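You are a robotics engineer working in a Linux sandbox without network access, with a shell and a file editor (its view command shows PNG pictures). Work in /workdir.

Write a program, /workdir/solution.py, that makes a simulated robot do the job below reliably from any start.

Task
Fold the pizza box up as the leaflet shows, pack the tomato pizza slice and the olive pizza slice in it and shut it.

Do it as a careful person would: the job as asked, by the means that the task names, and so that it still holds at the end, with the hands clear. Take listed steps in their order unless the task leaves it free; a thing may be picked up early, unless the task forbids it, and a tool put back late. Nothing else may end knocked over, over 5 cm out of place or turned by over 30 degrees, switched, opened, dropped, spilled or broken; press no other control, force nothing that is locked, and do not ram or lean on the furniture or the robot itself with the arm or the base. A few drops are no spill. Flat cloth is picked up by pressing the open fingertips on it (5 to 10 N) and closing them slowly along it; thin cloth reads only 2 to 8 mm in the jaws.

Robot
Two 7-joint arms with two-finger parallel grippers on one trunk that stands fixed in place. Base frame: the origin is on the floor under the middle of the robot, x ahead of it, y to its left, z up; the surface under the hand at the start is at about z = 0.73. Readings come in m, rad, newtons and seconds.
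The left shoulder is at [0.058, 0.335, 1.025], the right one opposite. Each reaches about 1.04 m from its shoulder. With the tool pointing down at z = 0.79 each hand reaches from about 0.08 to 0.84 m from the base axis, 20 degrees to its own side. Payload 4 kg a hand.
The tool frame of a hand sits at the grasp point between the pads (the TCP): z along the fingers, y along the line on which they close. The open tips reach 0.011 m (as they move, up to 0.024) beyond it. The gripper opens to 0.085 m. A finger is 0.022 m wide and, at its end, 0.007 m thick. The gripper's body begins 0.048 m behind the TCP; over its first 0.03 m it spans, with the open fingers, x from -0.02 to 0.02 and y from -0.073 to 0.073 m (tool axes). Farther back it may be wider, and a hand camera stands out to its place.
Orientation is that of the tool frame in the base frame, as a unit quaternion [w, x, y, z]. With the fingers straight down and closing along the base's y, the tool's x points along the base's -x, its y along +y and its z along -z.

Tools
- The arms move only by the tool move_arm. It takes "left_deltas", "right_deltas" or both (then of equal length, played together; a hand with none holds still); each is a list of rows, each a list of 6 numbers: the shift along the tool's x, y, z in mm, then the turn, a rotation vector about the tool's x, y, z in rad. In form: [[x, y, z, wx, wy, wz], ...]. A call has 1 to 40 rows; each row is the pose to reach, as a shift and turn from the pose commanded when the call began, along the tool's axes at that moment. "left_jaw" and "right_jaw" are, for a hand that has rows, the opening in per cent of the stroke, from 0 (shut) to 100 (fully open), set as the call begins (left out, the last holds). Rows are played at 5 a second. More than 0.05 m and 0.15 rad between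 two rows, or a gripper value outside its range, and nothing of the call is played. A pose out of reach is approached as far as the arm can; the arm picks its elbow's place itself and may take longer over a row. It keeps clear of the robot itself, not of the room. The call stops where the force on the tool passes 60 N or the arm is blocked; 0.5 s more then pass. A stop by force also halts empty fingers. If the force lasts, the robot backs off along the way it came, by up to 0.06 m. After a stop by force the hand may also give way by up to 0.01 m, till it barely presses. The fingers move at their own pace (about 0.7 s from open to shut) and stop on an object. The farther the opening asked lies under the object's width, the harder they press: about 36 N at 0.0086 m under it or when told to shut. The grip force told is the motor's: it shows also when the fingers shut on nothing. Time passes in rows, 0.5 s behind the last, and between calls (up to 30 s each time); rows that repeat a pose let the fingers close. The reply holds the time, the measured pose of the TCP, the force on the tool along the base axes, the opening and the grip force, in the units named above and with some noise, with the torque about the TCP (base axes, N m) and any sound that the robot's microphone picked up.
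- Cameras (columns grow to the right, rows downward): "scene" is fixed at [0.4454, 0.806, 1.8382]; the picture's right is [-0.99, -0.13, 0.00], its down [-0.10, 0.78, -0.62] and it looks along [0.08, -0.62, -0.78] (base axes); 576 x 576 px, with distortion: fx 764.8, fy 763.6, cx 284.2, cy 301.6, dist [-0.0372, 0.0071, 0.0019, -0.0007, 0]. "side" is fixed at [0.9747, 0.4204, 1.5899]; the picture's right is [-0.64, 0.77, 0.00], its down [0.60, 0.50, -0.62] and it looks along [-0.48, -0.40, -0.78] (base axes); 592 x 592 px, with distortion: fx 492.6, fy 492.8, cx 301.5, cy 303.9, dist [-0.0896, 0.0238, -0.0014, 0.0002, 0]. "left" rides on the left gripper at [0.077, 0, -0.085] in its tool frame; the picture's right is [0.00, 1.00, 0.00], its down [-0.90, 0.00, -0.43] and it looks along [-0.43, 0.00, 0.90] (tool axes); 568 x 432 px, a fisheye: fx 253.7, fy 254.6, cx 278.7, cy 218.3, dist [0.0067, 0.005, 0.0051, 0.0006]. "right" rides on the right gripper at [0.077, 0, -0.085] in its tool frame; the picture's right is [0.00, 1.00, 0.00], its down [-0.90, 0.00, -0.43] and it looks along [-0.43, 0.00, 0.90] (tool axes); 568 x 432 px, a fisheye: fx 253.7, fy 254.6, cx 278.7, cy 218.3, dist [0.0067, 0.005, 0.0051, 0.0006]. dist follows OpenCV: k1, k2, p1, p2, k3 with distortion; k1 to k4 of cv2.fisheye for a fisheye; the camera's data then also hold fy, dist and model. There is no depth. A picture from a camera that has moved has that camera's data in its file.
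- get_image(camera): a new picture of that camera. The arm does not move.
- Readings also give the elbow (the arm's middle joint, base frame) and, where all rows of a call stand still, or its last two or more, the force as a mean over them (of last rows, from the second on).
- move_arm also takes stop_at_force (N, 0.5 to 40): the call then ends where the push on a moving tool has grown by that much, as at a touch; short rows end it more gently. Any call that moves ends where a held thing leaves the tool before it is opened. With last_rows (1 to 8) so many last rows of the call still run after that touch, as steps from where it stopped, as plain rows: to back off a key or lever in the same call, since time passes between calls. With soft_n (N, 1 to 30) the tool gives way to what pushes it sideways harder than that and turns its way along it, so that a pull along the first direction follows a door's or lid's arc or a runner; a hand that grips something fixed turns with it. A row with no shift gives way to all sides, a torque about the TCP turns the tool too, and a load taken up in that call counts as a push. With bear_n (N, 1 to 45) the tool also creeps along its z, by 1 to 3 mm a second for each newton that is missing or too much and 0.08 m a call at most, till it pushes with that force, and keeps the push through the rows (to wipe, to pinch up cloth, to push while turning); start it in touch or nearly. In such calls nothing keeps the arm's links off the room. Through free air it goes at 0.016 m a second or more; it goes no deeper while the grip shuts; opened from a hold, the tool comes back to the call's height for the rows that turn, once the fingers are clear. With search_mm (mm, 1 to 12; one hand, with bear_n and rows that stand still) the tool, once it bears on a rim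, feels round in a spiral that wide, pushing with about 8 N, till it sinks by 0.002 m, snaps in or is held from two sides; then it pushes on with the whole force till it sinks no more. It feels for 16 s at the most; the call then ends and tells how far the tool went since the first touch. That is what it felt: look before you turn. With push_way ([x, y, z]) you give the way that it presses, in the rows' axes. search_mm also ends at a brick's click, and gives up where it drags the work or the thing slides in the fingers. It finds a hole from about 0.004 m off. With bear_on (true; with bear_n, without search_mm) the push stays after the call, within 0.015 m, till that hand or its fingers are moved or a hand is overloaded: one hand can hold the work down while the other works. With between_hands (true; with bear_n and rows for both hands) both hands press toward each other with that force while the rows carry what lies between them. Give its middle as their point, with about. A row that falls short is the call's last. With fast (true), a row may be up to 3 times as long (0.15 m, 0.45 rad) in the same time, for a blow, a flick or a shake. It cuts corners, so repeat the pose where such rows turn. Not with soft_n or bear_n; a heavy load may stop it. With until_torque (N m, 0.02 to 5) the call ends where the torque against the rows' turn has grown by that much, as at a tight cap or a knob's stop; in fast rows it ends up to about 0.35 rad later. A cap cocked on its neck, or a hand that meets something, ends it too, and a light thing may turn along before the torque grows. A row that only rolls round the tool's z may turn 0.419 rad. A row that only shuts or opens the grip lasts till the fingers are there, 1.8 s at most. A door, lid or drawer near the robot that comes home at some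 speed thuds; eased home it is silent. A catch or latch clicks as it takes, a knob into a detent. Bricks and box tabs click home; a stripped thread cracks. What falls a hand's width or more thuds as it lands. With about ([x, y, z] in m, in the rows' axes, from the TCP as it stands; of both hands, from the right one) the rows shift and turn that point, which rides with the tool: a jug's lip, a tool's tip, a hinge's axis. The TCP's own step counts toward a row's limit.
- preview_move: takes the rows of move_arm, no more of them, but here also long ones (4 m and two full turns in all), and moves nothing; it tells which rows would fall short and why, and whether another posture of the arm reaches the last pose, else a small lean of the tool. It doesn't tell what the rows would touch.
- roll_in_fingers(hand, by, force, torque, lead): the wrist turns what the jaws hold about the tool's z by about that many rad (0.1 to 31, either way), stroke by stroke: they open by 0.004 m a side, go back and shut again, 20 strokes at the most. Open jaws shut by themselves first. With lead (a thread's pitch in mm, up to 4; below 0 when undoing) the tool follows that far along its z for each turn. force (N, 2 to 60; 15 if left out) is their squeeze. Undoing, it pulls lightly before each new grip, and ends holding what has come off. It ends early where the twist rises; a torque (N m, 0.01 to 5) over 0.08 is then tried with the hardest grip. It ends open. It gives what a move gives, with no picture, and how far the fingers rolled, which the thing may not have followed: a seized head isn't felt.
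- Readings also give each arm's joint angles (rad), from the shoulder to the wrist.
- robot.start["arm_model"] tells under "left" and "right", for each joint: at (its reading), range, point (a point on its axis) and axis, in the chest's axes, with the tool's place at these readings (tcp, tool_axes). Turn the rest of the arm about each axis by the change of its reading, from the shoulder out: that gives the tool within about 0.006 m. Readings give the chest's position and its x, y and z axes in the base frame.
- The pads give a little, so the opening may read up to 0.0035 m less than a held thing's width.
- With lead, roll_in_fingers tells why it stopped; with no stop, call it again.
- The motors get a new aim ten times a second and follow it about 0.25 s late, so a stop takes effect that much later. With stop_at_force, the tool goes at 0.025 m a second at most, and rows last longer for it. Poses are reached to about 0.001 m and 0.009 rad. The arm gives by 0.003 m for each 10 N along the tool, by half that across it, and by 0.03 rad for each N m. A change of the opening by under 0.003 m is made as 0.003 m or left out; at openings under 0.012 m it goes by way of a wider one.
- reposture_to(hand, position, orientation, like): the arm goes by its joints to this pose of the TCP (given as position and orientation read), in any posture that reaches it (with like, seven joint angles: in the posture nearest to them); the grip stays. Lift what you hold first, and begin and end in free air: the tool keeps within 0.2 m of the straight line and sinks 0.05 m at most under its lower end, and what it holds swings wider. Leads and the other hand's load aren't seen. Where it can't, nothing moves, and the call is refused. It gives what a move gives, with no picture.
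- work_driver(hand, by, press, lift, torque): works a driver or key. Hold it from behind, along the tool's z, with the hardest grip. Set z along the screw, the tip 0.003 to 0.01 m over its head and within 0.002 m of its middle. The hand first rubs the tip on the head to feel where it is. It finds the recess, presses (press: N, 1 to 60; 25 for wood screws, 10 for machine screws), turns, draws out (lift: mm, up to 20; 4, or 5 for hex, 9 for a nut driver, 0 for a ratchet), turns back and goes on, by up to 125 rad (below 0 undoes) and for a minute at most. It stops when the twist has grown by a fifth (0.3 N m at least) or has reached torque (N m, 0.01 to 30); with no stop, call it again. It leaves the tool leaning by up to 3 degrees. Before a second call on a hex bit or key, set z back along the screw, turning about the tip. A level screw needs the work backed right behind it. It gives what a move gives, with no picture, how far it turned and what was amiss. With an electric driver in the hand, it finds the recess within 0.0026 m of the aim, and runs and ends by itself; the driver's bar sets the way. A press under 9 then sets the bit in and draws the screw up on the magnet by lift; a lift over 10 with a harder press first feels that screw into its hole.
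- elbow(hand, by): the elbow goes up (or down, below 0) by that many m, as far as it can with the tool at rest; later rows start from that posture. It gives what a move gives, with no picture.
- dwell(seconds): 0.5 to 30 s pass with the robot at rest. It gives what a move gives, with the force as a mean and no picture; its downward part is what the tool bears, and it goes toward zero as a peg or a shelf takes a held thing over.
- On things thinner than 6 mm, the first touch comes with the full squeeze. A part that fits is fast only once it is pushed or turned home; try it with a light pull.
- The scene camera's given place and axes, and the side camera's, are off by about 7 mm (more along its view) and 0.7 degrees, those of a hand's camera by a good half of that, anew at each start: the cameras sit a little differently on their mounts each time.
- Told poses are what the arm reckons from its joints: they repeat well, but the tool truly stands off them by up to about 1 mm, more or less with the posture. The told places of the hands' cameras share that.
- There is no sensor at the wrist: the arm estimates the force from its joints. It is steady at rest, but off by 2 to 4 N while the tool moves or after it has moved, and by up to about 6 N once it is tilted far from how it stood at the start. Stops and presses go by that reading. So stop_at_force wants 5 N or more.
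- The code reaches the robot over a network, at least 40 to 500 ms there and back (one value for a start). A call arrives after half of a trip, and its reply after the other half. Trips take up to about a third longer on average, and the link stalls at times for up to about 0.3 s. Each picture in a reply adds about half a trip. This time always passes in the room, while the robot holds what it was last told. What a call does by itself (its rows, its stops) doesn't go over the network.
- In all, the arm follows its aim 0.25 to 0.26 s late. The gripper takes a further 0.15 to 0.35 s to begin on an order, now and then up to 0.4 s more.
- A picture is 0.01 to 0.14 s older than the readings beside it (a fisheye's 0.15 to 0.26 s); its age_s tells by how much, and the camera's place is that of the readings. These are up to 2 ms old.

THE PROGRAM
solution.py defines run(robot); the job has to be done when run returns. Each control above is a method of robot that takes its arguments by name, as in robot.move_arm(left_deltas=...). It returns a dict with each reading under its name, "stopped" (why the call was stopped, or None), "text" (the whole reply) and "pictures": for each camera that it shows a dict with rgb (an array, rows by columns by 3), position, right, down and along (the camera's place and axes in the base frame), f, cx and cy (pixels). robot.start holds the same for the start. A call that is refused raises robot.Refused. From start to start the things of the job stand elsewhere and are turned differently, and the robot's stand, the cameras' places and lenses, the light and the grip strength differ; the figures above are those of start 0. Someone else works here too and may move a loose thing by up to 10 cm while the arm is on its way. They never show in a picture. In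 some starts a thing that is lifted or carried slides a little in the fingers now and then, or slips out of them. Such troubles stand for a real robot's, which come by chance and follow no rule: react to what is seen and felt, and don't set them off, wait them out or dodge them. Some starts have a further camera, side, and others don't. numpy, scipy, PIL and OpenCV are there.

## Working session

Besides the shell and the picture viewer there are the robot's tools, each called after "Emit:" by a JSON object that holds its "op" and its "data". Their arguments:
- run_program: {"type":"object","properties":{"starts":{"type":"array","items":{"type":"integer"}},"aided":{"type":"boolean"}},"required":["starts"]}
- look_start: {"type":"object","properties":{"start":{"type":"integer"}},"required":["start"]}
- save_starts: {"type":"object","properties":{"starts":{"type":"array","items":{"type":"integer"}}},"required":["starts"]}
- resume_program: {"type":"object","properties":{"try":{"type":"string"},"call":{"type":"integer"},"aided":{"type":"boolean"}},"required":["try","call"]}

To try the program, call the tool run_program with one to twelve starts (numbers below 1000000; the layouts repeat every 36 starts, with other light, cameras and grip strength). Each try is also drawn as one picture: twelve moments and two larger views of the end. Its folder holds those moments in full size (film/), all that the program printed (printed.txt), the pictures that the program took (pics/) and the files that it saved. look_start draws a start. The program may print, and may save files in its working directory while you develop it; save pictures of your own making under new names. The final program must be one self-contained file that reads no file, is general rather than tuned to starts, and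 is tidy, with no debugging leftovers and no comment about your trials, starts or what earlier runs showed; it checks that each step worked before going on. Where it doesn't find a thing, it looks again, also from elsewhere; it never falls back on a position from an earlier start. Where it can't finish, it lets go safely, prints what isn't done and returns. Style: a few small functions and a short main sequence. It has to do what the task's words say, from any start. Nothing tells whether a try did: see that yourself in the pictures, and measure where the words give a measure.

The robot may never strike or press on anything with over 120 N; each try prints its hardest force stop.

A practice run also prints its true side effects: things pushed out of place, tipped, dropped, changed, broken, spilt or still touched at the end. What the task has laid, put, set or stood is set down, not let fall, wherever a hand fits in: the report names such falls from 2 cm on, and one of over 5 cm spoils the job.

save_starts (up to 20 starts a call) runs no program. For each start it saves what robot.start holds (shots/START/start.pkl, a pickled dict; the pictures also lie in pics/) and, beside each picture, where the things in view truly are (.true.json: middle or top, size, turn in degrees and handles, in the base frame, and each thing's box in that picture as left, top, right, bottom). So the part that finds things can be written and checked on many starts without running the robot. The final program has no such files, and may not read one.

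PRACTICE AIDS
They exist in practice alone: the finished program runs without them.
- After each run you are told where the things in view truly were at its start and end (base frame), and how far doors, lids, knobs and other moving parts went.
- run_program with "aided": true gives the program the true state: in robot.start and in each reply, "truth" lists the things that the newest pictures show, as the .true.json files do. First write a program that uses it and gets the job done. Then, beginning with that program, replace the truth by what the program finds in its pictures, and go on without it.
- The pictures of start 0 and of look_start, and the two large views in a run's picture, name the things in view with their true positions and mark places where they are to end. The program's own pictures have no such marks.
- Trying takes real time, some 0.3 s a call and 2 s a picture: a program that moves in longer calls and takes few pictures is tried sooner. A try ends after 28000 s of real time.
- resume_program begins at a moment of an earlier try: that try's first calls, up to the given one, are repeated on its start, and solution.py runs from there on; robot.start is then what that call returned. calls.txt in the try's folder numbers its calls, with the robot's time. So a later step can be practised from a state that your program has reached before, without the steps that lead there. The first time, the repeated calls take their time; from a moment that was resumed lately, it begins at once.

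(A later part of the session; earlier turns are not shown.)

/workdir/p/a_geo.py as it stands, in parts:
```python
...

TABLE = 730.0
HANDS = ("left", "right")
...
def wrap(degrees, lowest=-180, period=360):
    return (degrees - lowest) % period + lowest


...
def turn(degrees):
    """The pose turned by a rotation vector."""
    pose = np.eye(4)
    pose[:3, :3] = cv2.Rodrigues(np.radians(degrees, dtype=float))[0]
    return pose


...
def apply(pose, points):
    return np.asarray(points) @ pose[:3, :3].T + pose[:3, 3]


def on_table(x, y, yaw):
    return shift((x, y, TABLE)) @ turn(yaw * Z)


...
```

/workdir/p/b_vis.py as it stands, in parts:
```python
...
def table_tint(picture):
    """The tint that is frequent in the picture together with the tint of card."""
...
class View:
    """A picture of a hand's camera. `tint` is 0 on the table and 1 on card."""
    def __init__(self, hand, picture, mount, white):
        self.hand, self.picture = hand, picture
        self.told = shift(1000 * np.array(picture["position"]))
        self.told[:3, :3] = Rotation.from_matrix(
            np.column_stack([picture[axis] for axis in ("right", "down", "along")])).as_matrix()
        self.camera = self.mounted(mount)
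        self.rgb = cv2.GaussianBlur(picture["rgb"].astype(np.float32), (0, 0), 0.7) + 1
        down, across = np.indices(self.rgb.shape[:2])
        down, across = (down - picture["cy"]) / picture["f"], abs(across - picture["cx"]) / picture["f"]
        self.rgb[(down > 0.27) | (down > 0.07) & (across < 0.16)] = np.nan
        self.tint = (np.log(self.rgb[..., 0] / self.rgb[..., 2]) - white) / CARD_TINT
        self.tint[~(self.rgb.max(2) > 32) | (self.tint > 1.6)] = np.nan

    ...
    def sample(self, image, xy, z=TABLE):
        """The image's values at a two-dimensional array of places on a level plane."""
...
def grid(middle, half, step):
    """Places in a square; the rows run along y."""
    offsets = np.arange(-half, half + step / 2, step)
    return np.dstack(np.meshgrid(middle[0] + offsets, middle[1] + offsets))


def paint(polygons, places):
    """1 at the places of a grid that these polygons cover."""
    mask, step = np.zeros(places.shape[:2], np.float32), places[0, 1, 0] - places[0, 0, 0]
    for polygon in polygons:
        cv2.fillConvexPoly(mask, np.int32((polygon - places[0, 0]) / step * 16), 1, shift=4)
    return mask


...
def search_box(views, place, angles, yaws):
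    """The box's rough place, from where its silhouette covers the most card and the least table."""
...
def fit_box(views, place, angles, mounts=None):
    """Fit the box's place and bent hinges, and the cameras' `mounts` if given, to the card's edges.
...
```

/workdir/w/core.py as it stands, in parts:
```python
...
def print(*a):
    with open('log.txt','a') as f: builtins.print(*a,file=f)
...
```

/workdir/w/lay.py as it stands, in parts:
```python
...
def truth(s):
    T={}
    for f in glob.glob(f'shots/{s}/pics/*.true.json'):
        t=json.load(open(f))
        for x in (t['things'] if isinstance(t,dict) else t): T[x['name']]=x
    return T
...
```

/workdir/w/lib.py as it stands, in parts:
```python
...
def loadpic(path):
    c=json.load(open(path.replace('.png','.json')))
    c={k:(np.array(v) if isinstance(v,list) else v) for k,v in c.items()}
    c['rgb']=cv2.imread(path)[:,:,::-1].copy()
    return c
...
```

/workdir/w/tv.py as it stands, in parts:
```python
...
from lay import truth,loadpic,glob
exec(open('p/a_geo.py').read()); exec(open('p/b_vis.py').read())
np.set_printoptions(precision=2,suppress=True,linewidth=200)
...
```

View /workdir/w/a.png

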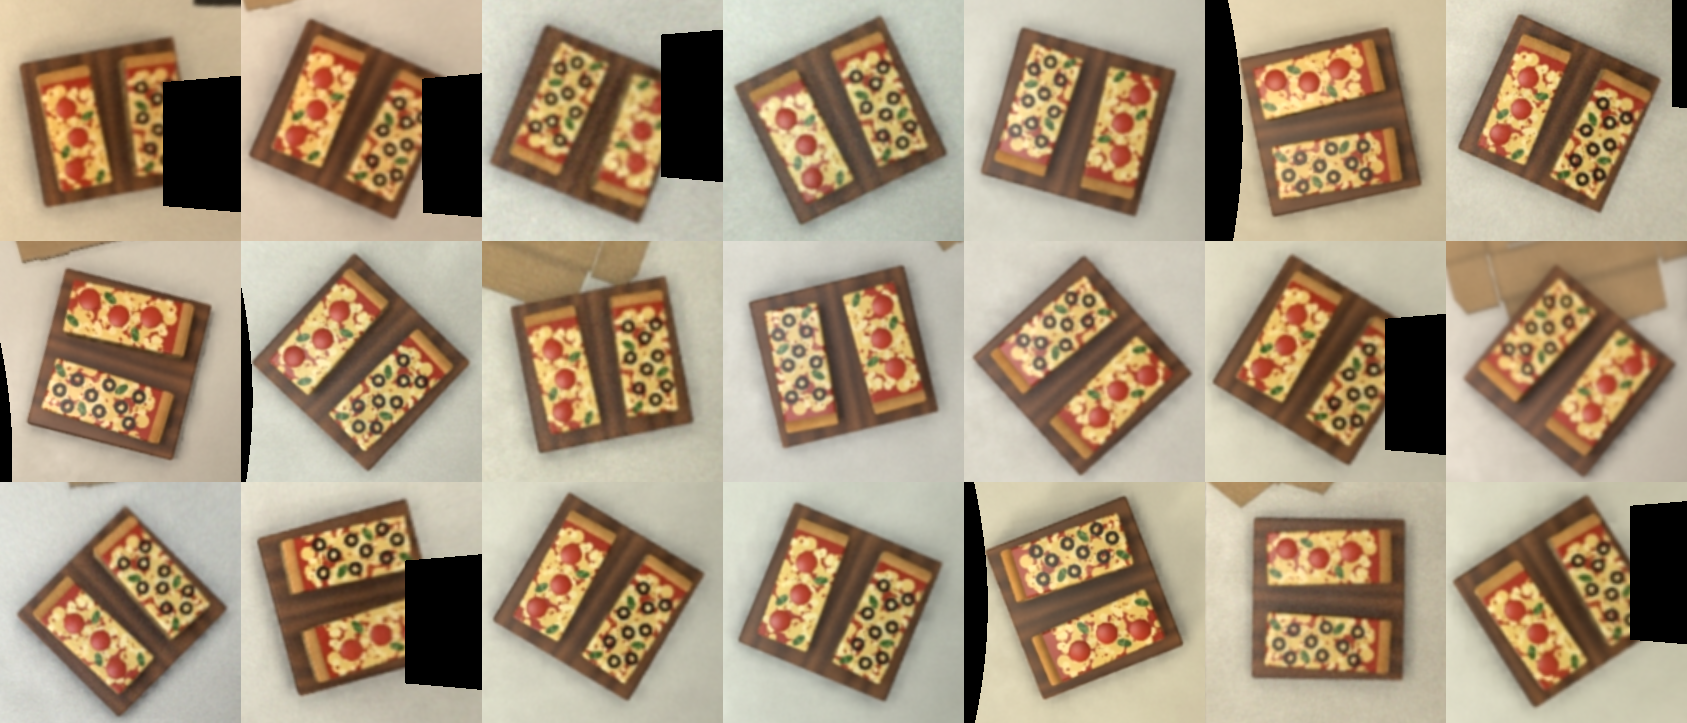

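```bash
cd /workdir; cat > p/c_vis.py <<'E'
Slice = namedtuple("Slice", "place redness on_board")
SLICE = np.array([(-62.5, -27, 0), (62.5, -27, 0), (62.5, 27, 0), (-62.5, 27, 0)])


def slice_template(yaw, step):
    """Weights that give the mean over a slice less the mean around it."""
    inner, outer = (paint([apply(turn(yaw * Z), SLICE + margin * np.sign(SLICE))[:, :2]], grid((0, 0), 84, step))
                    for margin in (-step / 2, 9))
    return inner / inner.sum() - (outer - inner) / (outer - inner).sum()


def pizza_evidence(view, places, z):
    """How mottled and how warm in colour the places of a grid are."""
    step = places[0, 1, 0] - places[0, 0, 0]
    rgb = view.sample(view.rgb, places, z)
    warmth = np.nan_to_num(rgb[..., 0] - np.exp(view.white) * rgb[..., 2])
    green = np.log(np.nan_to_num(rgb[..., 1], nan=1))
    mottle = abs(green - cv2.GaussianBlur(green, (0, 0), 4 / step)) * (warmth > 0.2 * rgb[..., 0])
    mottle = cv2.GaussianBlur(np.minimum(mottle / 0.1, 1), (0, 0), 2 / step)
    return mottle, warmth / np.nanmean(rgb[..., 0])


def find_slices(view, middle, half):
    """The slices that lie in a square of the table."""
    places, found = grid(middle, half, 3), []
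    mottle = pizza_evidence(view, places, TABLE + 24)[0] * (places[..., 1] < BENCH_END)
    for _ in range(2):
        score, place = best_match(mottle, places, ((yaw, slice_template(yaw, 3)) for yaw in range(0, 180, 9)))
        if score < 0.2:
            break
        mottle[paint([apply(on_table(*place), SLICE * 1.1)[:, :2]], places) > 0] = 0
        found.append(measure_slice(view, place))
    return found


def measure_slice(view, place):
    def colour(xs, ys):
        spots = np.dstack([*np.meshgrid(xs, ys), np.zeros((len(ys), len(xs)))])
        return np.nanmean(view.sample(view.rgb, apply(on_table(*place), spots)[..., :2], TABLE + 20), (0, 1))
    topping = colour(np.arange(-45, 46, 2), np.arange(-14, 15, 2))
    on_board = min(colour(np.arange(-30, 31, 2), [y])[1] for y in (-38, 38)) < 0.55 * topping[1]
    places = grid(place[:2], 100, 1)
    mottle, warmth = pizza_evidence(view, places, TABLE + (26 if on_board else 15))
    templates = ((yaw, slice_template(yaw, 1)) for yaw in place[2] + np.arange(-9, 9.1, 1.5))
    return Slice(best_match(warmth + 0.3 * mottle, places, templates)[1], topping[0] / topping[1], on_board)


def table_edge(views, y):
    """The x at which the table's bright top begins."""
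    places = grid((300, y), 300, 2)[:, 75:215]
    light = np.log(np.vstack([view.sample(view.rgb, places).max(2) for view in views]))
    rise = np.median(np.nan_to_num(light[:, 6:] - light[:, :-6]).clip(-1, 0.4), axis=0)
    return places[0, 3 + np.flatnonzero(rise > 0.7 * rise.max())[-1], 0]


E
sed -i 's/self.hand, self.picture = hand, picture/self.hand, self.picture, self.white = hand, picture, white/' p/b_vis.py
sed -i 's/^TABLE = 730.0/TABLE, BENCH_END = 730.0, 450/' p/a_geo.py
sed -i "s/exec(open('p\/b_vis.py').read())/exec(open('p\/b_vis.py').read()); exec(open('p\/c_vis.py').read())/" w/tv.py
cat > w/tv5.py <<'E'
exec(open('w/tv.py').read().split("if __name__")[0])
bm=best_match; SC=[]
def best_match(*a): r=bm(*a); SC.append(round(float(r[0]),2)); return r
for s in (46,55,63,68,125,64,89,101):
    fs=sorted(f for f in glob.glob(f'runs/041_start{s}/pics/*.png') if '000_' not in f); t0=time.time()
    pics=[(f.split('_')[-1][:-4],loadpic(f)) for f in fs]
    views=[View(h,p,np.zeros(6),table_tint(p)) for (h,p) in pics]
    place=search_box(views[:2],np.array([450,-150,0]),{},range(0,360,4))
    p2,_,m,res=fit_box(views,place,{},True); T=truth(s%36); T.update(json.load(open(f'runs/041_start{s}/truth.json')) if len(views)==4 else {})
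    b=T['pizza box']; print(s,p2-[b['centre'][0]*1000,b['centre'][1]*1000,b['yaw']%360],'edge',table_edge(views[:2],p2[1]),table_edge(views,p2[1]))
    for v in views[::2]:
        SC.clear(); t0=time.time(); S=find_slices(v,(480,100),400)
        for x in S:
            n=min(('tomato','olive'),key=lambda n:np.linalg.norm(np.array(T[n+' pizza slice']['centre'][:2])*1000-x.place[:2])); t=T[n+' pizza slice']
            d=(x.place[:2]-np.array(t['centre'][:2])*1000)@turn(t['yaw']*Z)[:2,:2]
            print('    ',n,d,wrap(x.place[2]-t['yaw'],-90,180),'%.2f'%x.redness,x.on_board,SC,'%.1f'%(time.time()-t0))
E
sed -i '1s/^/import json; /' w/tv5.py; python3 w/tv5.py 2>&1 | grep -v Warn | cut -c1-150
```

```text
46 [-0.7   0.31 -0.26] edge 228.0 188.0
     tomato [-15.02  11.11] 3.5 1.42 False [0.4, 0.39, 0.4, 0.29] 0.5
     olive [-48.54  23.33] 87.0 1.44 False [0.4, 0.39, 0.4, 0.29] 0.5
     tomato [-16.08  14.09] 0.5 1.33 False [0.41, 0.35, 0.4, 0.29] 0.8
     tomato [-49.6  -20.98] -88.0 1.37 False [0.41, 0.35, 0.4, 0.29] 0.8
55 [ 1.2  -0.28 -0.15] edge 182.0 182.0
     tomato [14.84 16.37] 2.0 1.48 False [0.41, 0.4, 0.38, 0.25] 0.6
     olive [-37.98  22.08] 88.5 1.31 False [0.41, 0.4, 0.38, 0.25] 0.6
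     tomato [-15.76  15.64] 2.0 1.41 False [0.41, 0.36, 0.37, 0.41] 0.4
     tomato [-219.37  189.1 ] 53.0 1.27 False [0.41, 0.36, 0.37, 0.41] 0.4
63 [-0.63 -1.97 -0.45] edge 278.0 278.0
     tomato [-15.28  15.74] 1.0 1.34 False [0.46, 0.37, 0.42, 0.31] 0.5
     tomato [-18.65 -20.33] 89.5 1.19 False [0.46, 0.37, 0.42, 0.31] 0.5
     tomato [49.35 94.88] 1.0 1.25 False [0.41, 0.29, 0.42, 0.26] 0.5
     olive [-23.2   26.68] 86.0 1.17 False [0.41, 0.29, 0.42, 0.26] 0.5
68 [-0.76 -0.14  0.16] edge 228.0 230.0
     tomato [ 11.   -16.34] 10.0 1.32 True [0.44, 0.5, 0.41, 0.31] 0.7
     tomato [-25.61 -21.78] -81.5 1.40 False [0.44, 0.5, 0.41, 0.31] 0.7
     olive [-15.6   17.71] 2.0 1.39 False [0.42, 0.34, 0.48, 0.31] 0.6
     olive [-31.64  40.4 ] -85.0 1.25 False [0.42, 0.34, 0.48, 0.31] 0.6
125 [-1.13  0.43  0.11] edge 330.0 330.0
     tomato [ 0.93 -1.07] -4.0 1.29 True [0.42, 0.56, 0.41, 0.42] 0.6
     tomato [ 8.82 11.41] 3.5 1.31 False [0.42, 0.56, 0.41, 0.42] 0.6
     tomato [6.19 2.57] 2.0 1.58 True [0.38, 0.45, 0.46, 0.37] 0.8
     tomato [-23.25 -31.45] 86.0 1.33 False [0.38, 0.45, 0.46, 0.37] 0.8
64 [-3.09 -2.56  0.46] edge 226.0 226.0
     tomato [-19.82  -6.56] 8.0 1.30 False [0.44, 0.39, 0.42, 0.29] 0.9
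     olive [-55.08  29.4 ] 87.0 1.43 False [0.44, 0.39, 0.42, 0.29] 0.9
89 [1.78 0.82 0.06] edge 332.0 332.0
     tomato [ 4.71 -4.34] -4.0 1.20 True [0.41, 0.56, 0.37, 0.41] 0.7
     tomato [12.88 12.13] 3.5 1.23 False [0.41, 0.56, 0.37, 0.41] 0.7
101 [-1.47 -2.29  0.11] edge 280.0 280.0
     tomato [-5.26  6.11] 3.5 1.51 True [0.44, 0.43, 0.42, 0.37] 0.4
     tomato [ 24.95 -28.77] -79.0 1.48 False [0.44, 0.43, 0.42, 0.37] 0.4
```

```bash
cd /workdir; cat > w/tv6.py <<'E'
exec(open('w/tv.py').read().split("if __name__")[0])
rows=[]
for s,f in ((46,'002_left'),(55,'007_left'),(63,'002_left'),(125,'002_left'),(68,'007_left')):
    p=loadpic(f'runs/041_start{s}/pics/{f}.png'); v=View('left',p,np.zeros(6),table_tint(p)); T=truth(s%36)
    import json; T.update(json.load(open(f'runs/041_start{s}/truth.json')))
    pl=grid(np.array(T['serving board']['centre'][:2])*1000-[0,40],180,2); rgb=np.nan_to_num(v.sample(v.rgb,pl,754),nan=1)
    L=np.log(rgb); g=lambda a,s:cv2.GaussianBlur(a,(0,0),s/2)
    m=pizza_evidence(v,pl,754)[0]
    rg=L[...,0]-L[...,1]; a=g(abs(rg-g(rg,5)),2)/0.12
    G=L[...,1]; k=np.ones((7,7),np.uint8); osc=cv2.morphologyEx(G,cv2.MORPH_CLOSE,k)-cv2.morphologyEx(G,cv2.MORPH_OPEN,k)
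    w=(rgb[...,0]-np.exp(v.white)*rgb[...,2])/np.percentile(rgb[...,0],80)
    col=[np.clip(rgb[:,:,::-1]*220/np.percentile(rgb,95),0,255)]+[np.dstack([np.clip(x*255,0,255)]*3) for x in (m,a,osc,w*1.3)]
    rows.append(np.vstack(col))
cv2.imwrite('w/a.png',cv2.resize(np.hstack(rows).astype(np.uint8),None,fx=1.3,fy=1.3))
E
python3 w/tv6.py
```

```text
Traceback (most recent call last):
  File "/workdir/w/tv6.py", line 6, in <module>
    pl=grid(np.array(T['serving board']['centre'][:2])*1000-[0,40],180,2); rgb=np.nan_to_num(v.sample(v.rgb,pl,754),nan=1)
                     ~^^^^^^^^^^^^^^^^^
KeyError: 'serving board'
```

View /workdir/w/a.png

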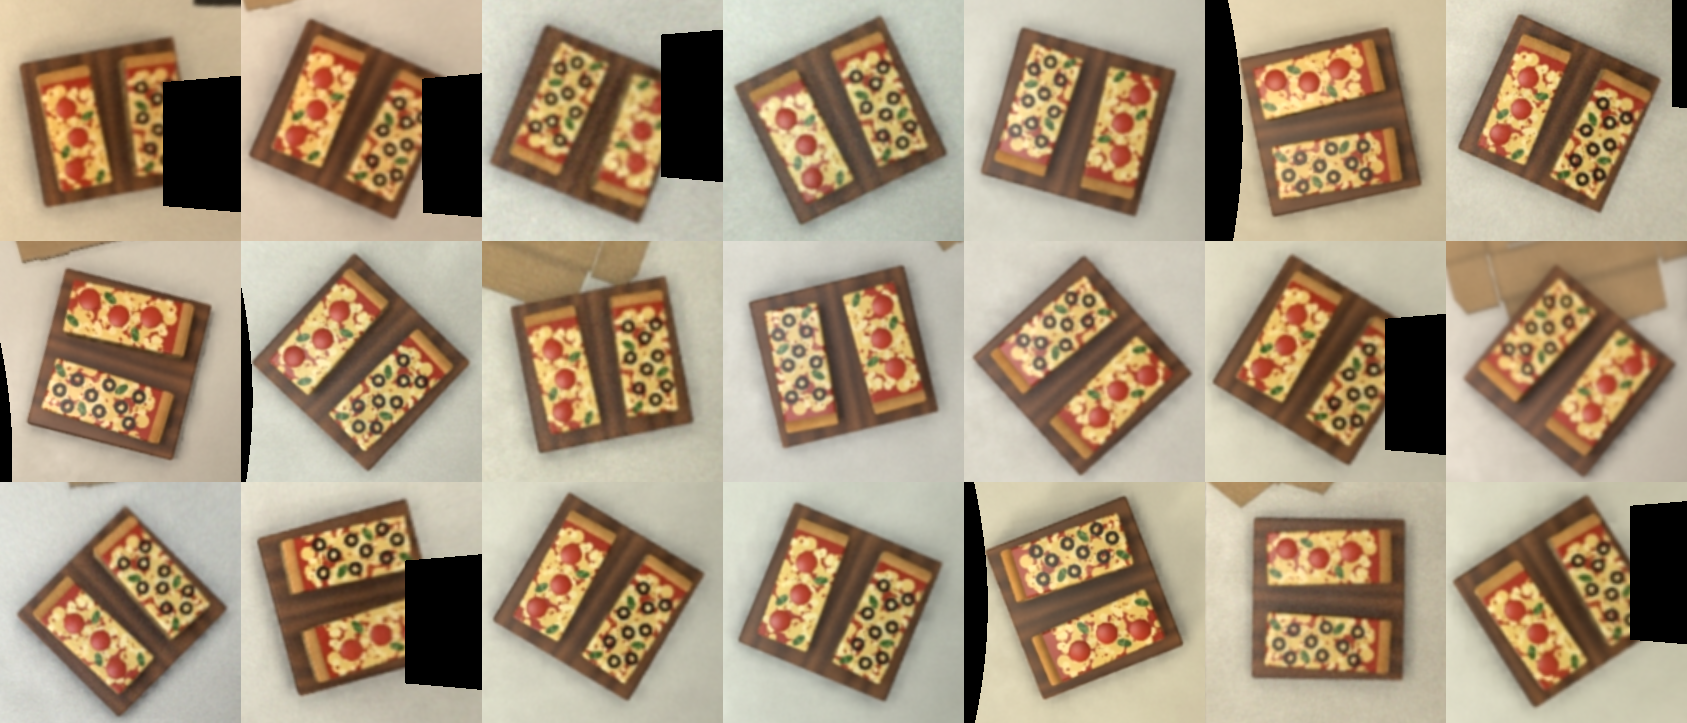

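```bash
cd /workdir; sed -i "s/T\['serving board'\]/T['olive pizza slice']/" w/tv6.py; python3 w/tv6.py
```

```text
(no output)
```

View /workdir/w/a.png

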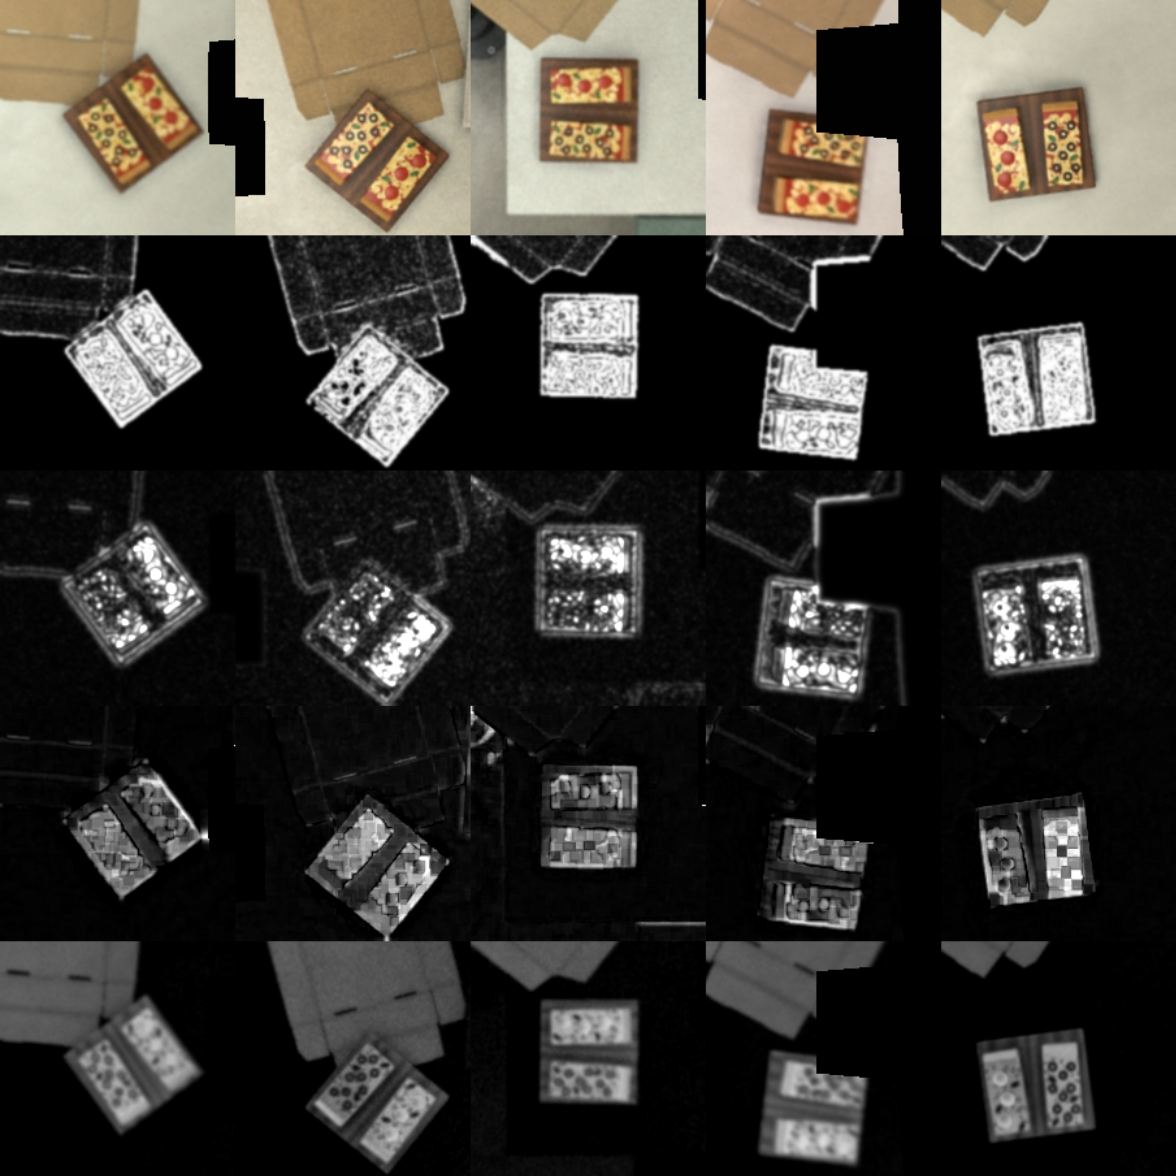

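```bash
cd /workdir; cat > p/c_vis.py <<'E'
Slice = namedtuple("Slice", "place redness on_board")
SLICE = np.array([(-62.5, -27, 0), (62.5, -27, 0), (62.5, 27, 0), (-62.5, 27, 0)])


def slice_mask(place, places, margin=0):
    return paint([apply(on_table(*place), SLICE + margin * np.sign(SLICE))[:, :2]], places)


def slice_templates(yaws, step):
    """For each yaw, weights that give the mean over a slice less the mean around it."""
    for yaw in yaws:
        inner, outer = (slice_mask((0, 0, yaw), grid((0, 0), 84, step), margin) for margin in (-step / 2, 8))
        yield yaw, inner / inner.sum() - (outer - inner) / (outer - inner).sum()


def find_slices(view, middle, half):
    """The slices in a square of the table, told by their toppings' speckles of red and green."""
    places, found = grid(middle, half, 3), []
    rgb = view.sample(view.rgb, places, TABLE + 22)
    red = np.log(rgb[..., 0] / rgb[..., 1])
    speckle = np.nan_to_num(abs(red - cv2.GaussianBlur(red, (5, 5), 2))) * (rgb[..., 0] > 45)
    speckle = cv2.medianBlur(np.minimum(speckle / 0.05, 1), 5) * (places[..., 1] < BENCH_END)
    for _ in range(2):
        score, place = best_match(speckle, places, slice_templates(range(0, 180, 9), 3))
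        if score > 0.2:
            found.append(measure_slice(view, place))
            speckle[slice_mask(found[-1].place, places, 12) > 0] = 0
    return found


def measure_slice(view, place):
    """Fit a rectangle to the slice's warm colour, first for its look and support, then at its true height."""
    on_board = True
    for spread in (21, 6):
        places = grid(place[:2], 100, 1)
        rgb = view.sample(view.rgb, places, TABLE + (25 if on_board else 14))
        warmth = np.nan_to_num(rgb[..., 0] - np.exp(view.white) * rgb[..., 2])
        warmth = cv2.morphologyEx(warmth, cv2.MORPH_CLOSE, cv2.getStructuringElement(cv2.MORPH_ELLIPSE, (17, 17)))
        warmth = np.clip(warmth / np.median(warmth[slice_mask(place, places, -8) > 0]), 0.6, 0.9)
        place = best_match(warmth, places, slice_templates(place[2] + np.linspace(-spread, spread, 9), 1))[1]
        topping = np.nanmean(rgb[slice_mask(place, places, -12) > 0], axis=0)
        around = rgb[slice_mask(place, places, 14) > slice_mask(place, places, 7)]
        on_board = np.mean(around[:, 1] < 0.55 * topping[1]) > 0.35
    return Slice(place, topping[0] / topping[1], on_board)


def table_edge(views, y):
    """The x at which the table's bright top begins."""
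    places = grid((300, y), 300, 2)[:, 75:215]
    light = np.log(np.vstack([view.sample(view.rgb, places).max(2) for view in views]))
    rise = np.median(np.nan_to_num(light[:, 6:] - light[:, :-6]).clip(-1, 0.4), axis=0)
    return places[0, 3 + np.flatnonzero(rise > 0.7 * rise.max())[-1], 0]


E
python3 w/tv5.py 2>&1 | grep -v Warn | cut -c1-150
```

```text
46 [-0.7   0.31 -0.26] edge 228.0 188.0
     tomato [-19.13   6.62] 29.0 1.38 False [0.42, 0.36, 0.37, 0.35, 0.39, 0.4] 1.2
     olive [-33.08  -5.98] -55.5 1.30 False [0.42, 0.36, 0.37, 0.35, 0.39, 0.4] 1.2
     tomato [-22.98  -1.45] 29.0 1.39 False [0.38, 0.3, 0.4, 0.3, 0.4, 0.43] 0.8
     olive [-27.92   8.1 ] 33.0 1.28 False [0.38, 0.3, 0.4, 0.3, 0.4, 0.43] 0.8
55 [ 1.2  -0.28 -0.15] edge 182.0 182.0
     tomato [21.83 12.35] -28.0 1.39 False [0.42, 0.32, 0.36, 0.36, 0.39, 0.3] 0.7
     olive [-0.07  1.41] 0.0 1.26 True [0.42, 0.32, 0.36, 0.36, 0.39, 0.3] 0.7
     olive [140.56  -6.8 ] 48.0 1.21 False [0.37, 0.28, 0.48, 0.37, 0.28, 0.48] 0.5
     olive [140.56  -6.8 ] 48.0 1.21 False [0.37, 0.28, 0.48, 0.37, 0.28, 0.48] 0.5
63 [-0.63 -1.97 -0.45] edge 278.0 278.0
     tomato [-20.    -0.35] 1.0 1.42 False [0.39, 0.39, 0.54, 0.39, 0.27, 0.28] 0.7
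     olive [-31.92   2.23] -22.0 1.27 False [0.39, 0.39, 0.54, 0.39, 0.27, 0.28] 0.7
     tomato [6.95 3.12] 1.0 1.32 True [0.41, 0.42, 0.5, 0.3, 0.25, 0.27] 0.6
     olive [52.43  4.35] 14.0 1.10 False [0.41, 0.42, 0.5, 0.3, 0.25, 0.27] 0.6
68 [-0.76 -0.14  0.16] edge 228.0 230.0
     tomato [ 0.87 -4.92] 10.0 1.50 True [0.41, 0.41, 0.59, 0.38, 0.35, 0.48] 0.6
     olive [ 17.33 -14.54] 4.25 1.25 False [0.41, 0.41, 0.59, 0.38, 0.35, 0.48] 0.6
     tomato [ 7.59 14.54] 10.75 1.36 True [0.47, 0.38, 0.45, 0.42, 0.42, 0.37] 0.9
     tomato [39.16 -3.25] -80.0 1.26 False [0.47, 0.38, 0.45, 0.42, 0.42, 0.37] 0.9
125 [-1.13  0.43  0.11] edge 330.0 330.0
     tomato [10.02 14.34] -3.25 1.52 False [0.5, 0.33, 0.49, 0.38, 0.45, 0.4] 1.0
     tomato [-28.35  -4.03] 86.0 1.44 False [0.5, 0.33, 0.49, 0.38, 0.45, 0.4] 1.0
     tomato [11.6   8.21] -4.0 1.51 True [0.46, 0.36, 0.54, 0.39, 0.46, 0.39] 0.6
     tomato [-26.63  -8.16] 86.0 1.36 False [0.46, 0.36, 0.54, 0.39, 0.46, 0.39] 0.6
64 [-3.09 -2.56  0.46] edge 226.0 226.0
     tomato [-4.42 -0.66] 2.75 1.50 True [0.41, 0.32, 0.39, 0.36, 0.38, 0.4] 0.5
     olive [-44.27  -1.31] -60.0 1.34 False [0.41, 0.32, 0.39, 0.36, 0.38, 0.4] 0.5
89 [1.78 0.82 0.06] edge 332.0 332.0
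     tomato [13.16 16.12] -3.25 1.43 False [0.45, 0.33, 0.49, 0.36, 0.44, 0.4] 0.6
     tomato [-22.36  -4.45] 86.0 1.36 False [0.45, 0.33, 0.49, 0.36, 0.44, 0.4] 0.6
101 [-1.47 -2.29  0.11] edge 280.0 280.0
     tomato [-15.62  12.24] 10.25 1.48 False [0.49, 0.35, 0.48, 0.37, 0.29, 0.31] 0.7
     olive [-33.5   -6.54] -75.0 1.33 False [0.49, 0.35, 0.48, 0.37, 0.29, 0.31] 0.7
```

```bash
cd /workdir; python3 - <<'E'
s=open('p/c_vis.py').read()
s=s.replace("0.6, 0.9)\n","0.6, 0.9) - 0.6\n")
s=s.replace("""    speckle = np.nan_to_num(abs(red - cv2.GaussianBlur(red, (5, 5), 2))) * (rgb[..., 0] > 45)
    speckle = cv2.medianBlur(np.minimum(speckle / 0.05, 1), 5) * (places[..., 1] < BENCH_END)
""","""    warm = np.uint8((rgb[..., 0] > 1.3 * np.exp(view.white) * rgb[..., 2]) & (places[..., 1] < BENCH_END))
    warm = cv2.erode(cv2.morphologyEx(warm, cv2.MORPH_CLOSE, np.ones((7, 7))), np.ones((7, 7)))
    speckle = np.minimum(np.nan_to_num(abs(red - cv2.GaussianBlur(red, (5, 5), 2))) / 0.07, 1) * warm
""")
s=s.replace("""    places = grid((300, y), 300, 2)[:, 75:215]
    light = np.log(np.vstack([view.sample(view.rgb, places).max(2) for view in views]))
    rise = np.median(np.nan_to_num(light[:, 6:] - light[:, :-6]).clip(-1, 0.4), axis=0)
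    return places[0, 3 + np.flatnonzero(rise > 0.7 * rise.max())[-1], 0]
""","""    places = grid((300, y), 400, 2)[:, 125:265]
    light = np.log(np.vstack([view.sample(view.rgb, places)[..., 0] for view in views]))
    rise = np.nan_to_num(light[:, 6:] - light[:, :-6]).clip(0, 0.4).mean(0)
    return places[0, 3 + np.flatnonzero(rise > 0.7 * rise.max())[-1], 0]
""")
open('p/c_vis.py','w').write(s)
E
python3 w/tv5.py 2>&1 | grep -v Warn | cut -c1-150
```

```text
46 [-0.7   0.31 -0.26] edge 188.0 228.0
     tomato [0. 0.] 0.5 1.46 True [0.51, 0.26, 0.27, 0.37, 0.25, 0.26] 0.7
     olive [-0.84 -0.54] 0.0 1.24 True [0.51, 0.26, 0.27, 0.37, 0.25, 0.26] 0.7
     tomato [-0.79 -0.62] -1.0 1.42 True [0.54, 0.26, 0.27, 0.33, 0.24, 0.21] 0.8
     tomato [-1.31 -4.83] 2.0 1.42 False [0.54, 0.26, 0.27, 0.33, 0.24, 0.21] 0.8
55 [ 1.2  -0.28 -0.15] edge 182.0 182.0
     tomato [-0.39  2.8 ] 0.5 1.55 True [0.54, 0.26, 0.26, 0.34, 0.26, 0.26] 0.8
     olive [-1.49  1.34] 0.75 1.28 True [0.54, 0.26, 0.26, 0.34, 0.26, 0.26] 0.8
     tomato [-1.79  2.6 ] -1.0 1.49 True [0.57, 0.27, 0.27, 0.28, 0.22, 0.22] 0.6
     olive [-2.9   1.26] 0.75 1.19 True [0.57, 0.27, 0.27, 0.28, 0.22, 0.22] 0.6
63 [-0.63 -1.97 -0.45] edge 280.0 280.0
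     tomato [-0.02  1.  ] -0.5 1.43 True [0.52, 0.27, 0.27, 0.37, 0.26, 0.24] 0.5
     olive [-2.2  -2.85] -0.25 1.22 False [0.52, 0.27, 0.27, 0.37, 0.26, 0.24] 0.5
     tomato [-0.03  2.  ] -0.5 1.33 True [0.46, 0.27, 0.27, 0.31, 0.26, 0.27] 0.6
     olive [0.07 1.  ] -0.25 1.21 True [0.46, 0.27, 0.27, 0.31, 0.26, 0.27] 0.6
68 [-0.76 -0.14  0.16] edge 230.0 230.0
     tomato [-0.98 -0.17] 1.0 1.50 True [0.55, 0.27, 0.27, 0.53, 0.26, 0.26] 0.5
     olive [-0.91 -1.08] -0.25 1.28 True [0.55, 0.27, 0.27, 0.53, 0.26, 0.26] 0.5
     tomato [0.46 3.13] 1.0 1.39 True [0.52, 0.28, 0.27, 0.43, 0.27, 0.27] 0.5
     olive [-1.   -0.09] -0.25 1.24 True [0.52, 0.28, 0.27, 0.43, 0.27, 0.27] 0.5
125 [-1.13  0.43  0.11] edge 330.0 330.0
     tomato [-1.93  1.14] 1.25 1.55 True [0.49, 0.26, 0.26, 0.31, 0.26, 0.26] 1.1
     tomato [-1.93  1.14] 1.25 1.55 True [0.49, 0.26, 0.26, 0.31, 0.26, 0.26] 1.1
     tomato [-1.    0.07] 1.25 1.54 True [0.56, 0.26, 0.26, 0.39, 0.27, 0.27] 0.6
     olive [-0.83  1.14] 0.0 1.30 True [0.56, 0.26, 0.26, 0.39, 0.27, 0.27] 0.6
64 [-3.09 -2.56  0.46] edge 228.0 228.0
     tomato [-5.57  0.98] 0.5 1.49 True [0.52, 0.27, 0.27, 0.48, 0.26, 0.26] 1.4
     olive [-6.33  0.96] 0.75 1.27 True [0.52, 0.27, 0.27, 0.48, 0.26, 0.26] 1.4
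89 [1.78 0.82 0.06] edge 334.0 334.0
     tomato [2.13 1.86] 1.25 1.45 True [0.45, 0.26, 0.26, 0.3, 0.25, 0.25] 0.6
     olive [1.46 2.81] 2.25 1.25 True [0.45, 0.26, 0.26, 0.3, 0.25, 0.25] 0.6
101 [-1.47 -2.29  0.11] edge 280.0 280.0
     tomato [1.96 0.38] 0.5 1.53 True [0.6, 0.26, 0.26, 0.44, 0.26, 0.27] 0.5
     olive [1.99 0.21] 0.75 1.28 False [0.6, 0.26, 0.26, 0.44, 0.26, 0.27] 0.5
```

```bash
cd /workdir; python3 - <<'E'
s=open('p/c_vis.py').read()
a=s.index('def measure_slice'); b=s.index('def table_edge')
s=s[:a]+'''def measure_slice(view, place):
    """Fit a rectangle to the slice's warm colour."""
    places = grid(place[:2], 100, 1)
    rgb = view.sample(view.rgb, places, TABLE + 24)
    warmth = np.nan_to_num(rgb[..., 0] - np.exp(view.white) * rgb[..., 2])
    warmth = cv2.morphologyEx(warmth, cv2.MORPH_CLOSE, cv2.getStructuringElement(cv2.MORPH_ELLIPSE, (17, 17)))
    for spread in (16, 3):
        level = np.median(warmth[slice_mask(place, places, -8) > 0]) + 1
        evidence = np.clip(warmth / level - 0.6, 0, 0.3) * slice_mask(place, places, 24)
        place = best_match(evidence, places, slice_templates(place[2] + np.linspace(-spread, spread, 7), 1))[1]
    topping = np.nansum(rgb[slice_mask(place, places, -12) > 0], axis=0) + 1
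    return Slice(place, topping[0] / topping[1])


'''+s[b:]
s=s.replace('"place redness on_board"','"place redness"').replace('0.7 * rise.max()','0.45 * rise.max()').replace("rise = np.nan_to_num(light[:, 6:] - light[:, :-6]).clip(0, 0.4).mean(0)","rise = np.nanmean(np.clip(light[:, 4:] - light[:, :-4], 0, 0.4), axis=0)").replace("places[0, 3 + np","places[0, np")
open('p/c_vis.py','w').write(s)
E
sed -i 's/,x.on_board//' w/tv5.py; python3 w/tv5.py 2>&1 | grep -v Warn | cut -c1-150
cat > w/tv7.py <<'E'
exec(open('w/tv.py').read().split("if __name__")[0])
bm=best_match; SC=[]
def best_match(*a): r=bm(*a); SC.append(round(float(r[0]),2)); return r
for s in range(36):
    T=truth(s); p=loadpic(f'shots/{s}/pics/000_left.png'); v=View('left',p,np.zeros(6),table_tint(p)); SC.clear()
    p2=loadpic(f'shots/{s}/pics/000_right.png'); v2=View('right',p2,np.zeros(6),table_tint(p2))
    o=[]
    for x in find_slices(v,(480,100),400):
        n=min(('tomato','olive'),key=lambda n:np.linalg.norm(np.array(T[n+' pizza slice']['centre'][:2])*1000-x.place[:2])); t=T[n+' pizza slice']
        d=(x.place[:2]-np.array(t['centre'][:2])*1000)@turn(t['yaw']*Z)[:2,:2]
        o+=[n[0],d.round(),wrap(x.place[2]-t['yaw'],-90,180),'%.2f'%x.redness]
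    sc=SC[::3]
    b=T['pizza box']; pl=search_box([v,v2],np.array([450,-150,0]),{},range(0,360,4))
    print(s,*o,sc,'edge',table_edge([v,v2],-150),pl-[b['centre'][0]*1000,b['centre'][1]*1000,b['yaw']%360])
E
python3 w/tv7.py 2>&1 | grep -v Warn | cut -c1-150
```

```text
46 [-0.7   0.31 -0.26] edge 224.0 226.0
     tomato [0. 0.] 0.0 1.45 [0.51, 0.26, 0.27, 0.37, 0.25, 0.26] 0.6
     olive [-0.84 -0.54] -1.0 1.23 [0.51, 0.26, 0.27, 0.37, 0.25, 0.26] 0.6
     tomato [-0.79 -0.62] 0.0 1.43 [0.54, 0.26, 0.27, 0.33, 0.23, 0.24] 0.6
     olive [-2.52 -1.63] -1.0 1.18 [0.54, 0.26, 0.27, 0.33, 0.23, 0.24] 0.6
55 [ 1.2  -0.28 -0.15] edge 178.0 178.0
     tomato [-0.39  2.8 ] 0.0 1.55 [0.54, 0.26, 0.26, 0.34, 0.25, 0.26] 0.5
     olive [-0.07  1.41] 0.33333333333337123 1.27 [0.54, 0.26, 0.26, 0.34, 0.25, 0.26] 0.5
     tomato [-1.  2.] 0.0 1.49 [0.57, 0.27, 0.28, 0.28, 0.21, 0.22] 0.7
     olive [-2.16  0.6 ] 0.33333333333337123 1.18 [0.57, 0.27, 0.28, 0.28, 0.21, 0.22] 0.7
63 [-0.63 -1.97 -0.45] edge 274.0 274.0
     tomato [-0.02  1.  ] 0.0 1.43 [0.52, 0.27, 0.27, 0.37, 0.26, 0.27] 0.5
     olive [0. 0.] -0.6666666666666288 1.22 [0.52, 0.27, 0.27, 0.37, 0.26, 0.27] 0.5
     tomato [-0.02  1.  ] 0.0 1.33 [0.46, 0.27, 0.27, 0.31, 0.26, 0.26] 0.5
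     olive [ 1.   -0.07] -0.6666666666666288 1.20 [0.46, 0.27, 0.27, 0.31, 0.26, 0.26] 0.5
68 [-0.76 -0.14  0.16] edge 226.0 226.0
     tomato [-0.98 -0.17] 1.3333333333333286 1.50 [0.55, 0.27, 0.27, 0.53, 0.26, 0.26] 0.9
     olive [-0.91 -1.08] 0.3333333333333286 1.28 [0.55, 0.27, 0.27, 0.53, 0.26, 0.26] 0.9
     tomato [-0.98 -0.17] 1.0 1.38 [0.52, 0.28, 0.28, 0.43, 0.27, 0.27] 0.5
     olive [-1.   -0.09] 0.6666666666666714 1.24 [0.52, 0.28, 0.28, 0.43, 0.27, 0.27] 0.5
125 [-1.13  0.43  0.11] edge 324.0 326.0
     tomato [-0.86  2.06] 0.6666666666666714 1.55 [0.49, 0.26, 0.26, 0.31, 0.24, 0.24] 0.6
     olive [-1.51  3.28] 3.0 1.32 [0.49, 0.26, 0.26, 0.31, 0.24, 0.24] 0.6
     tomato [-0.93  1.07] 0.6666666666666714 1.54 [0.56, 0.26, 0.26, 0.39, 0.26, 0.27] 0.4
     olive [-0.83  1.14] 0.6666666666666572 1.31 [0.56, 0.26, 0.26, 0.39, 0.26, 0.27] 0.4
64 [-3.09 -2.56  0.46] edge 222.0 222.0
     tomato [-5.    0.16] 0.0 1.49 [0.52, 0.27, 0.27, 0.48, 0.26, 0.26] 0.4
     olive [-5.83  0.1 ] 0.3333333333333286 1.27 [0.52, 0.27, 0.27, 0.48, 0.26, 0.26] 0.4
89 [1.78 0.82 0.06] edge 328.0 328.0
     tomato [2.2  2.85] 1.3333333333333286 1.45 [0.45, 0.26, 0.26, 0.3, 0.25, 0.25] 0.9
     olive [2.44 2.65] 1.6666666666666714 1.24 [0.45, 0.26, 0.26, 0.3, 0.25, 0.25] 0.9
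101 [-1.47 -2.29  0.11] edge 274.0 274.0
     tomato [1.96 0.38] 0.0 1.53 [0.6, 0.25, 0.26, 0.44, 0.26, 0.27] 1.0
     olive [0.99 0.1 ] 0.3333333333333144 1.28 [0.6, 0.25, 0.26, 0.44, 0.26, 0.27] 1.0
Traceback (most recent call last):
  File "/workdir/w/tv7.py", line 14, in <module>
    print(s,*o,sc,'edge',table_edge([v,v2],-150),pl-[b['centre'][0]*1000,b['centre'][1]*1000,b['yaw']%360])
                         ~~~~~~~~~~^^^^^^^^^^^^^
  File "<string>", line 51, in table_edge
IndexError: index -1 is out of bounds for axis 0 with size 0
```

```bash
cd /workdir; python3 - <<'E'
s=open('p/c_vis.py').read()
s=s.replace("    rise = np.nanmean(np.clip(light[:, 4:] - light[:, :-4], 0, 0.4), axis=0)\n","    rise = np.clip(light[:, 4:] - light[:, :-4], 0, 0.4)\n    rise = np.nansum(rise, axis=0) / (np.isfinite(rise).sum(0) + 100)\n")
open('p/c_vis.py','w').write(s)
E
python3 w/tv7.py 2>&1 | grep -v Warn | sed 's/\(\.[0-9][0-9]\)[0-9]*/\1/g' | cut -c1-150; grep -n "def roll" -A14 runs/023_start4/solution.py | cut -c1-220; sed -n '/^def main/,$p' runs/023_start4/solution.py | cut -c1-220
```

```text
0 t [-1.  3.] 1.66 1.66 o [-1.  7.] 3.66 1.42 [0.51, 0.42] edge 330.0 [2. 6. 1.]
1 t [-1.  4.] -0.33 1.65 o [-2.  5.] -2.66 1.36 [0.54, 0.43] edge 276.0 [-6.  0.  1.]
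2 t [-6. -2.] -2.0 1.44 o [-6. -2.] -1.0 1.25 [0.43, 0.39] edge 278.0 [ 5.  4. -1.]
3 o [-8. -4.] 0.0 1.27 t [-7. -2.] -0.33 1.48 [0.55, 0.52] edge 222.0 [-6. -5.  1.]
4 t [-6.  3.] 1.0 1.32 o [-5.  1.] 0.33 1.19 [0.54, 0.49] edge 176.0 [-2. -7.  0.]
5 t [-3. -3.] 0.66 1.50 o [-3. -4.] 0.0 1.18 [0.62, 0.37] edge 324.0 [-4.  1.  1.]
6 o [ 5. -2.] 0.66 1.16 t [ 24. -33.] 65.0 1.26 [0.36, 0.29] edge 322.0 [ 0. -4.  1.]
7 t [-2. -0.] -0.33 1.47 o [-2. -2.] -1.0 1.25 [0.62, 0.41] edge 224.0 [ 2. -2.  0.]
8 t [-2.  4.] 0.66 1.50 o [0. 5.] 0.0 1.28 [0.58, 0.58] edge 268.0 [-2. -3. -1.]
9 t [4. 2.] -0.33 1.58 o [3. 1.] -1.0 1.25 [0.61, 0.43] edge 408.0 [-7. -6.  1.]
10 t [-4.  1.] 1.0 1.51 o [-5.  0.] -0.33 1.27 [0.51, 0.38] edge 228.0 [ 5. -3. -1.]
11 t [5. 1.] -1.33 1.44 o [-1.  1.] -0.66 1.23 [0.43, 0.39] edge 326.0 [ 3. -4. -2.]
12 t [3. 0.] 1.0 1.59 t [-30. -33.] 54.0 1.50 [0.53, 0.28] edge 328.0 [ 1. -2.  2.]
13 t [1. 2.] -1.33 1.40 o [-1.  2.] -1.0 1.22 [0.6, 0.53] edge 280.0 [-2. -2.  1.]
14 t [ 0. -2.] 0.66 1.46 o [-2. -0.] 0.0 1.28 [0.55, 0.53] edge 230.0 [-5.  1.  0.]
15 t [3. 1.] -0.33 1.46 o [2. 0.] 0.0 1.16 [0.6, 0.36] edge 274.0 [0. 0. 1.]
16 t [-5.  2.] 1.0 1.49 o [-4.  3.] 0.33 1.20 [0.63, 0.42] edge 226.0 [-4. -1.  0.]
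17 t [-16.   1.] 1.66 1.61 o [-1. -3.] 0.66 1.40 [0.45, 0.44] edge 320.0 [-2. -7.  1.]
18 t [-4. -0.] -1.0 1.55 o [-3.  1.] -2.66 1.26 [0.57, 0.43] edge 328.0 [ 6. -4. -2.]
19 t [-2.  4.] 0.66 1.49 o [-1.  5.] -0.33 1.27 [0.53, 0.32] edge 256.0 [ 3.  0. -1.]
20 t [3. 0.] 1.0 1.44 o [2. 2.] 0.33 1.25 [0.64, 0.54] edge 238.0 [ 3.  4. -2.]
21 t [-4. -5.] 0.0 1.53 o [-1. -7.] -0.66 1.29 [0.5, 0.47] edge 326.0 [-1.  5.  1.]
22 t [ 3. -4.] 0.33 1.40 o [ 1. -3.] -13.0 1.28 [0.47, 0.33] edge 182.0 [2. 0. 1.]
23 t [-5.  4.] 1.0 1.47 o [-4.  4.] 0.33 1.26 [0.63, 0.57] edge 230.0 [0. 2. 0.]
24 t [-2.  1.] 0.0 1.42 o [-1.  0.] 0.0 1.22 [0.58, 0.55] edge 260.0 [ 2. -4.  1.]
25 t [-6. -2.] 0.66 1.43 o [-5. -0.] 0.0 1.14 [0.61, 0.36] edge 312.0 [-1.  0.  0.]
26 t [-1. -5.] 0.66 1.47 o [-0. -5.] 1.0 1.20 [0.6, 0.43] edge 416.0 [ 1. -8.  2.]
27 t [-4.  2.] 0.0 1.45 o [-4.  1.] -0.66 1.25 [0.57, 0.41] edge 278.0 [2. 0. 1.]
28 t [ 1. -2.] 1.0 1.52 o [-0. -1.] 1.0 1.28 [0.54, 0.49] edge 230.0 [4. 4. 1.]
29 t [-2. -2.] 0.0 1.69 o [-3. -3.] -1.0 1.39 [0.57, 0.4] edge 272.0 [-2.  4.  0.]
30 t [2. 2.] -0.33 1.46 o [ 2. -0.] 0.0 1.17 [0.61, 0.44] edge 274.0 [-1. -5.  0.]
31 t [11. -3.] 0.0 1.32 o [ 46. -37.] 85.0 1.12 [0.41, 0.31] edge 176.0 [2. 1. 0.]
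32 t [-8. -1.] 1.0 1.39 o [-7. -2.] 0.33 1.25 [0.58, 0.52] edge 234.0 [ 6. -1. -1.]
33 t [1. 4.] -1.0 1.52 o [2. 6.] 0.33 1.33 [0.65, 0.62] edge 278.0 [ 2.  2. -1.]
34 t [4. 5.] 0.0 1.36 o [5. 2.] 1.33 1.16 [0.56, 0.42] edge 226.0 [-2. -4. -2.]
35 t [-0.  1.] 0.66 1.47 o [0. 0.] 1.0 1.28 [0.59, 0.51] edge 226.0 [ 0.  3. -2.]
225:def roll(b):
226-    f=frame(b); w=36
227-    O=lambda r,z,t,w=w:f.tip(A([0,-94.6-r,z])+A([0,cd(t),sd(t)])*w/2,lean(-90,t),X,w)
228-    U=lambda a,R=80:O(R*cd(a)+27.6,R*sd(a)-33,50)
229-    travel(b,left=O(110,100,50)); b.move(left=[O(110,22,50),U(45)],jaws={'left':w},log=False,v=0.1); ang(b)
230-    for pts in ([U(55),U(65)],[U(75),U(85)],[U(97)],[U(110)],[O(0,42,35),O(0,42,20)],[O(0,40,0)],[O(0,27,0)]):
231-        b.move(left=pts,v=0.04,w=0.35,contact=True,log=False); ang(b,b.F('left'))
232-    b.pic('side')
233-    for k,z in ((26,22),(16,18),(0,18)):
234-        b.move(left=O(0,z,0,k or 6),jaws={'left':k},hold=5,contact=True); ang(b,k)
235-    print('CALL pinched',b.n)
236-    b.move(left=b.cmd['left'],jaws={'left':20},hold=4,contact=True); lift(b,'left',0.1); lift(b,'right',0.1); look(b); ang(b,'rolled')
237-    print('CALL roll',b.n)
238-def main(b):
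239-    look(b); ang(b,'start'); front(b); roll(b)
def main(b):
    look(b); ang(b,'start'); front(b); roll(b)
```

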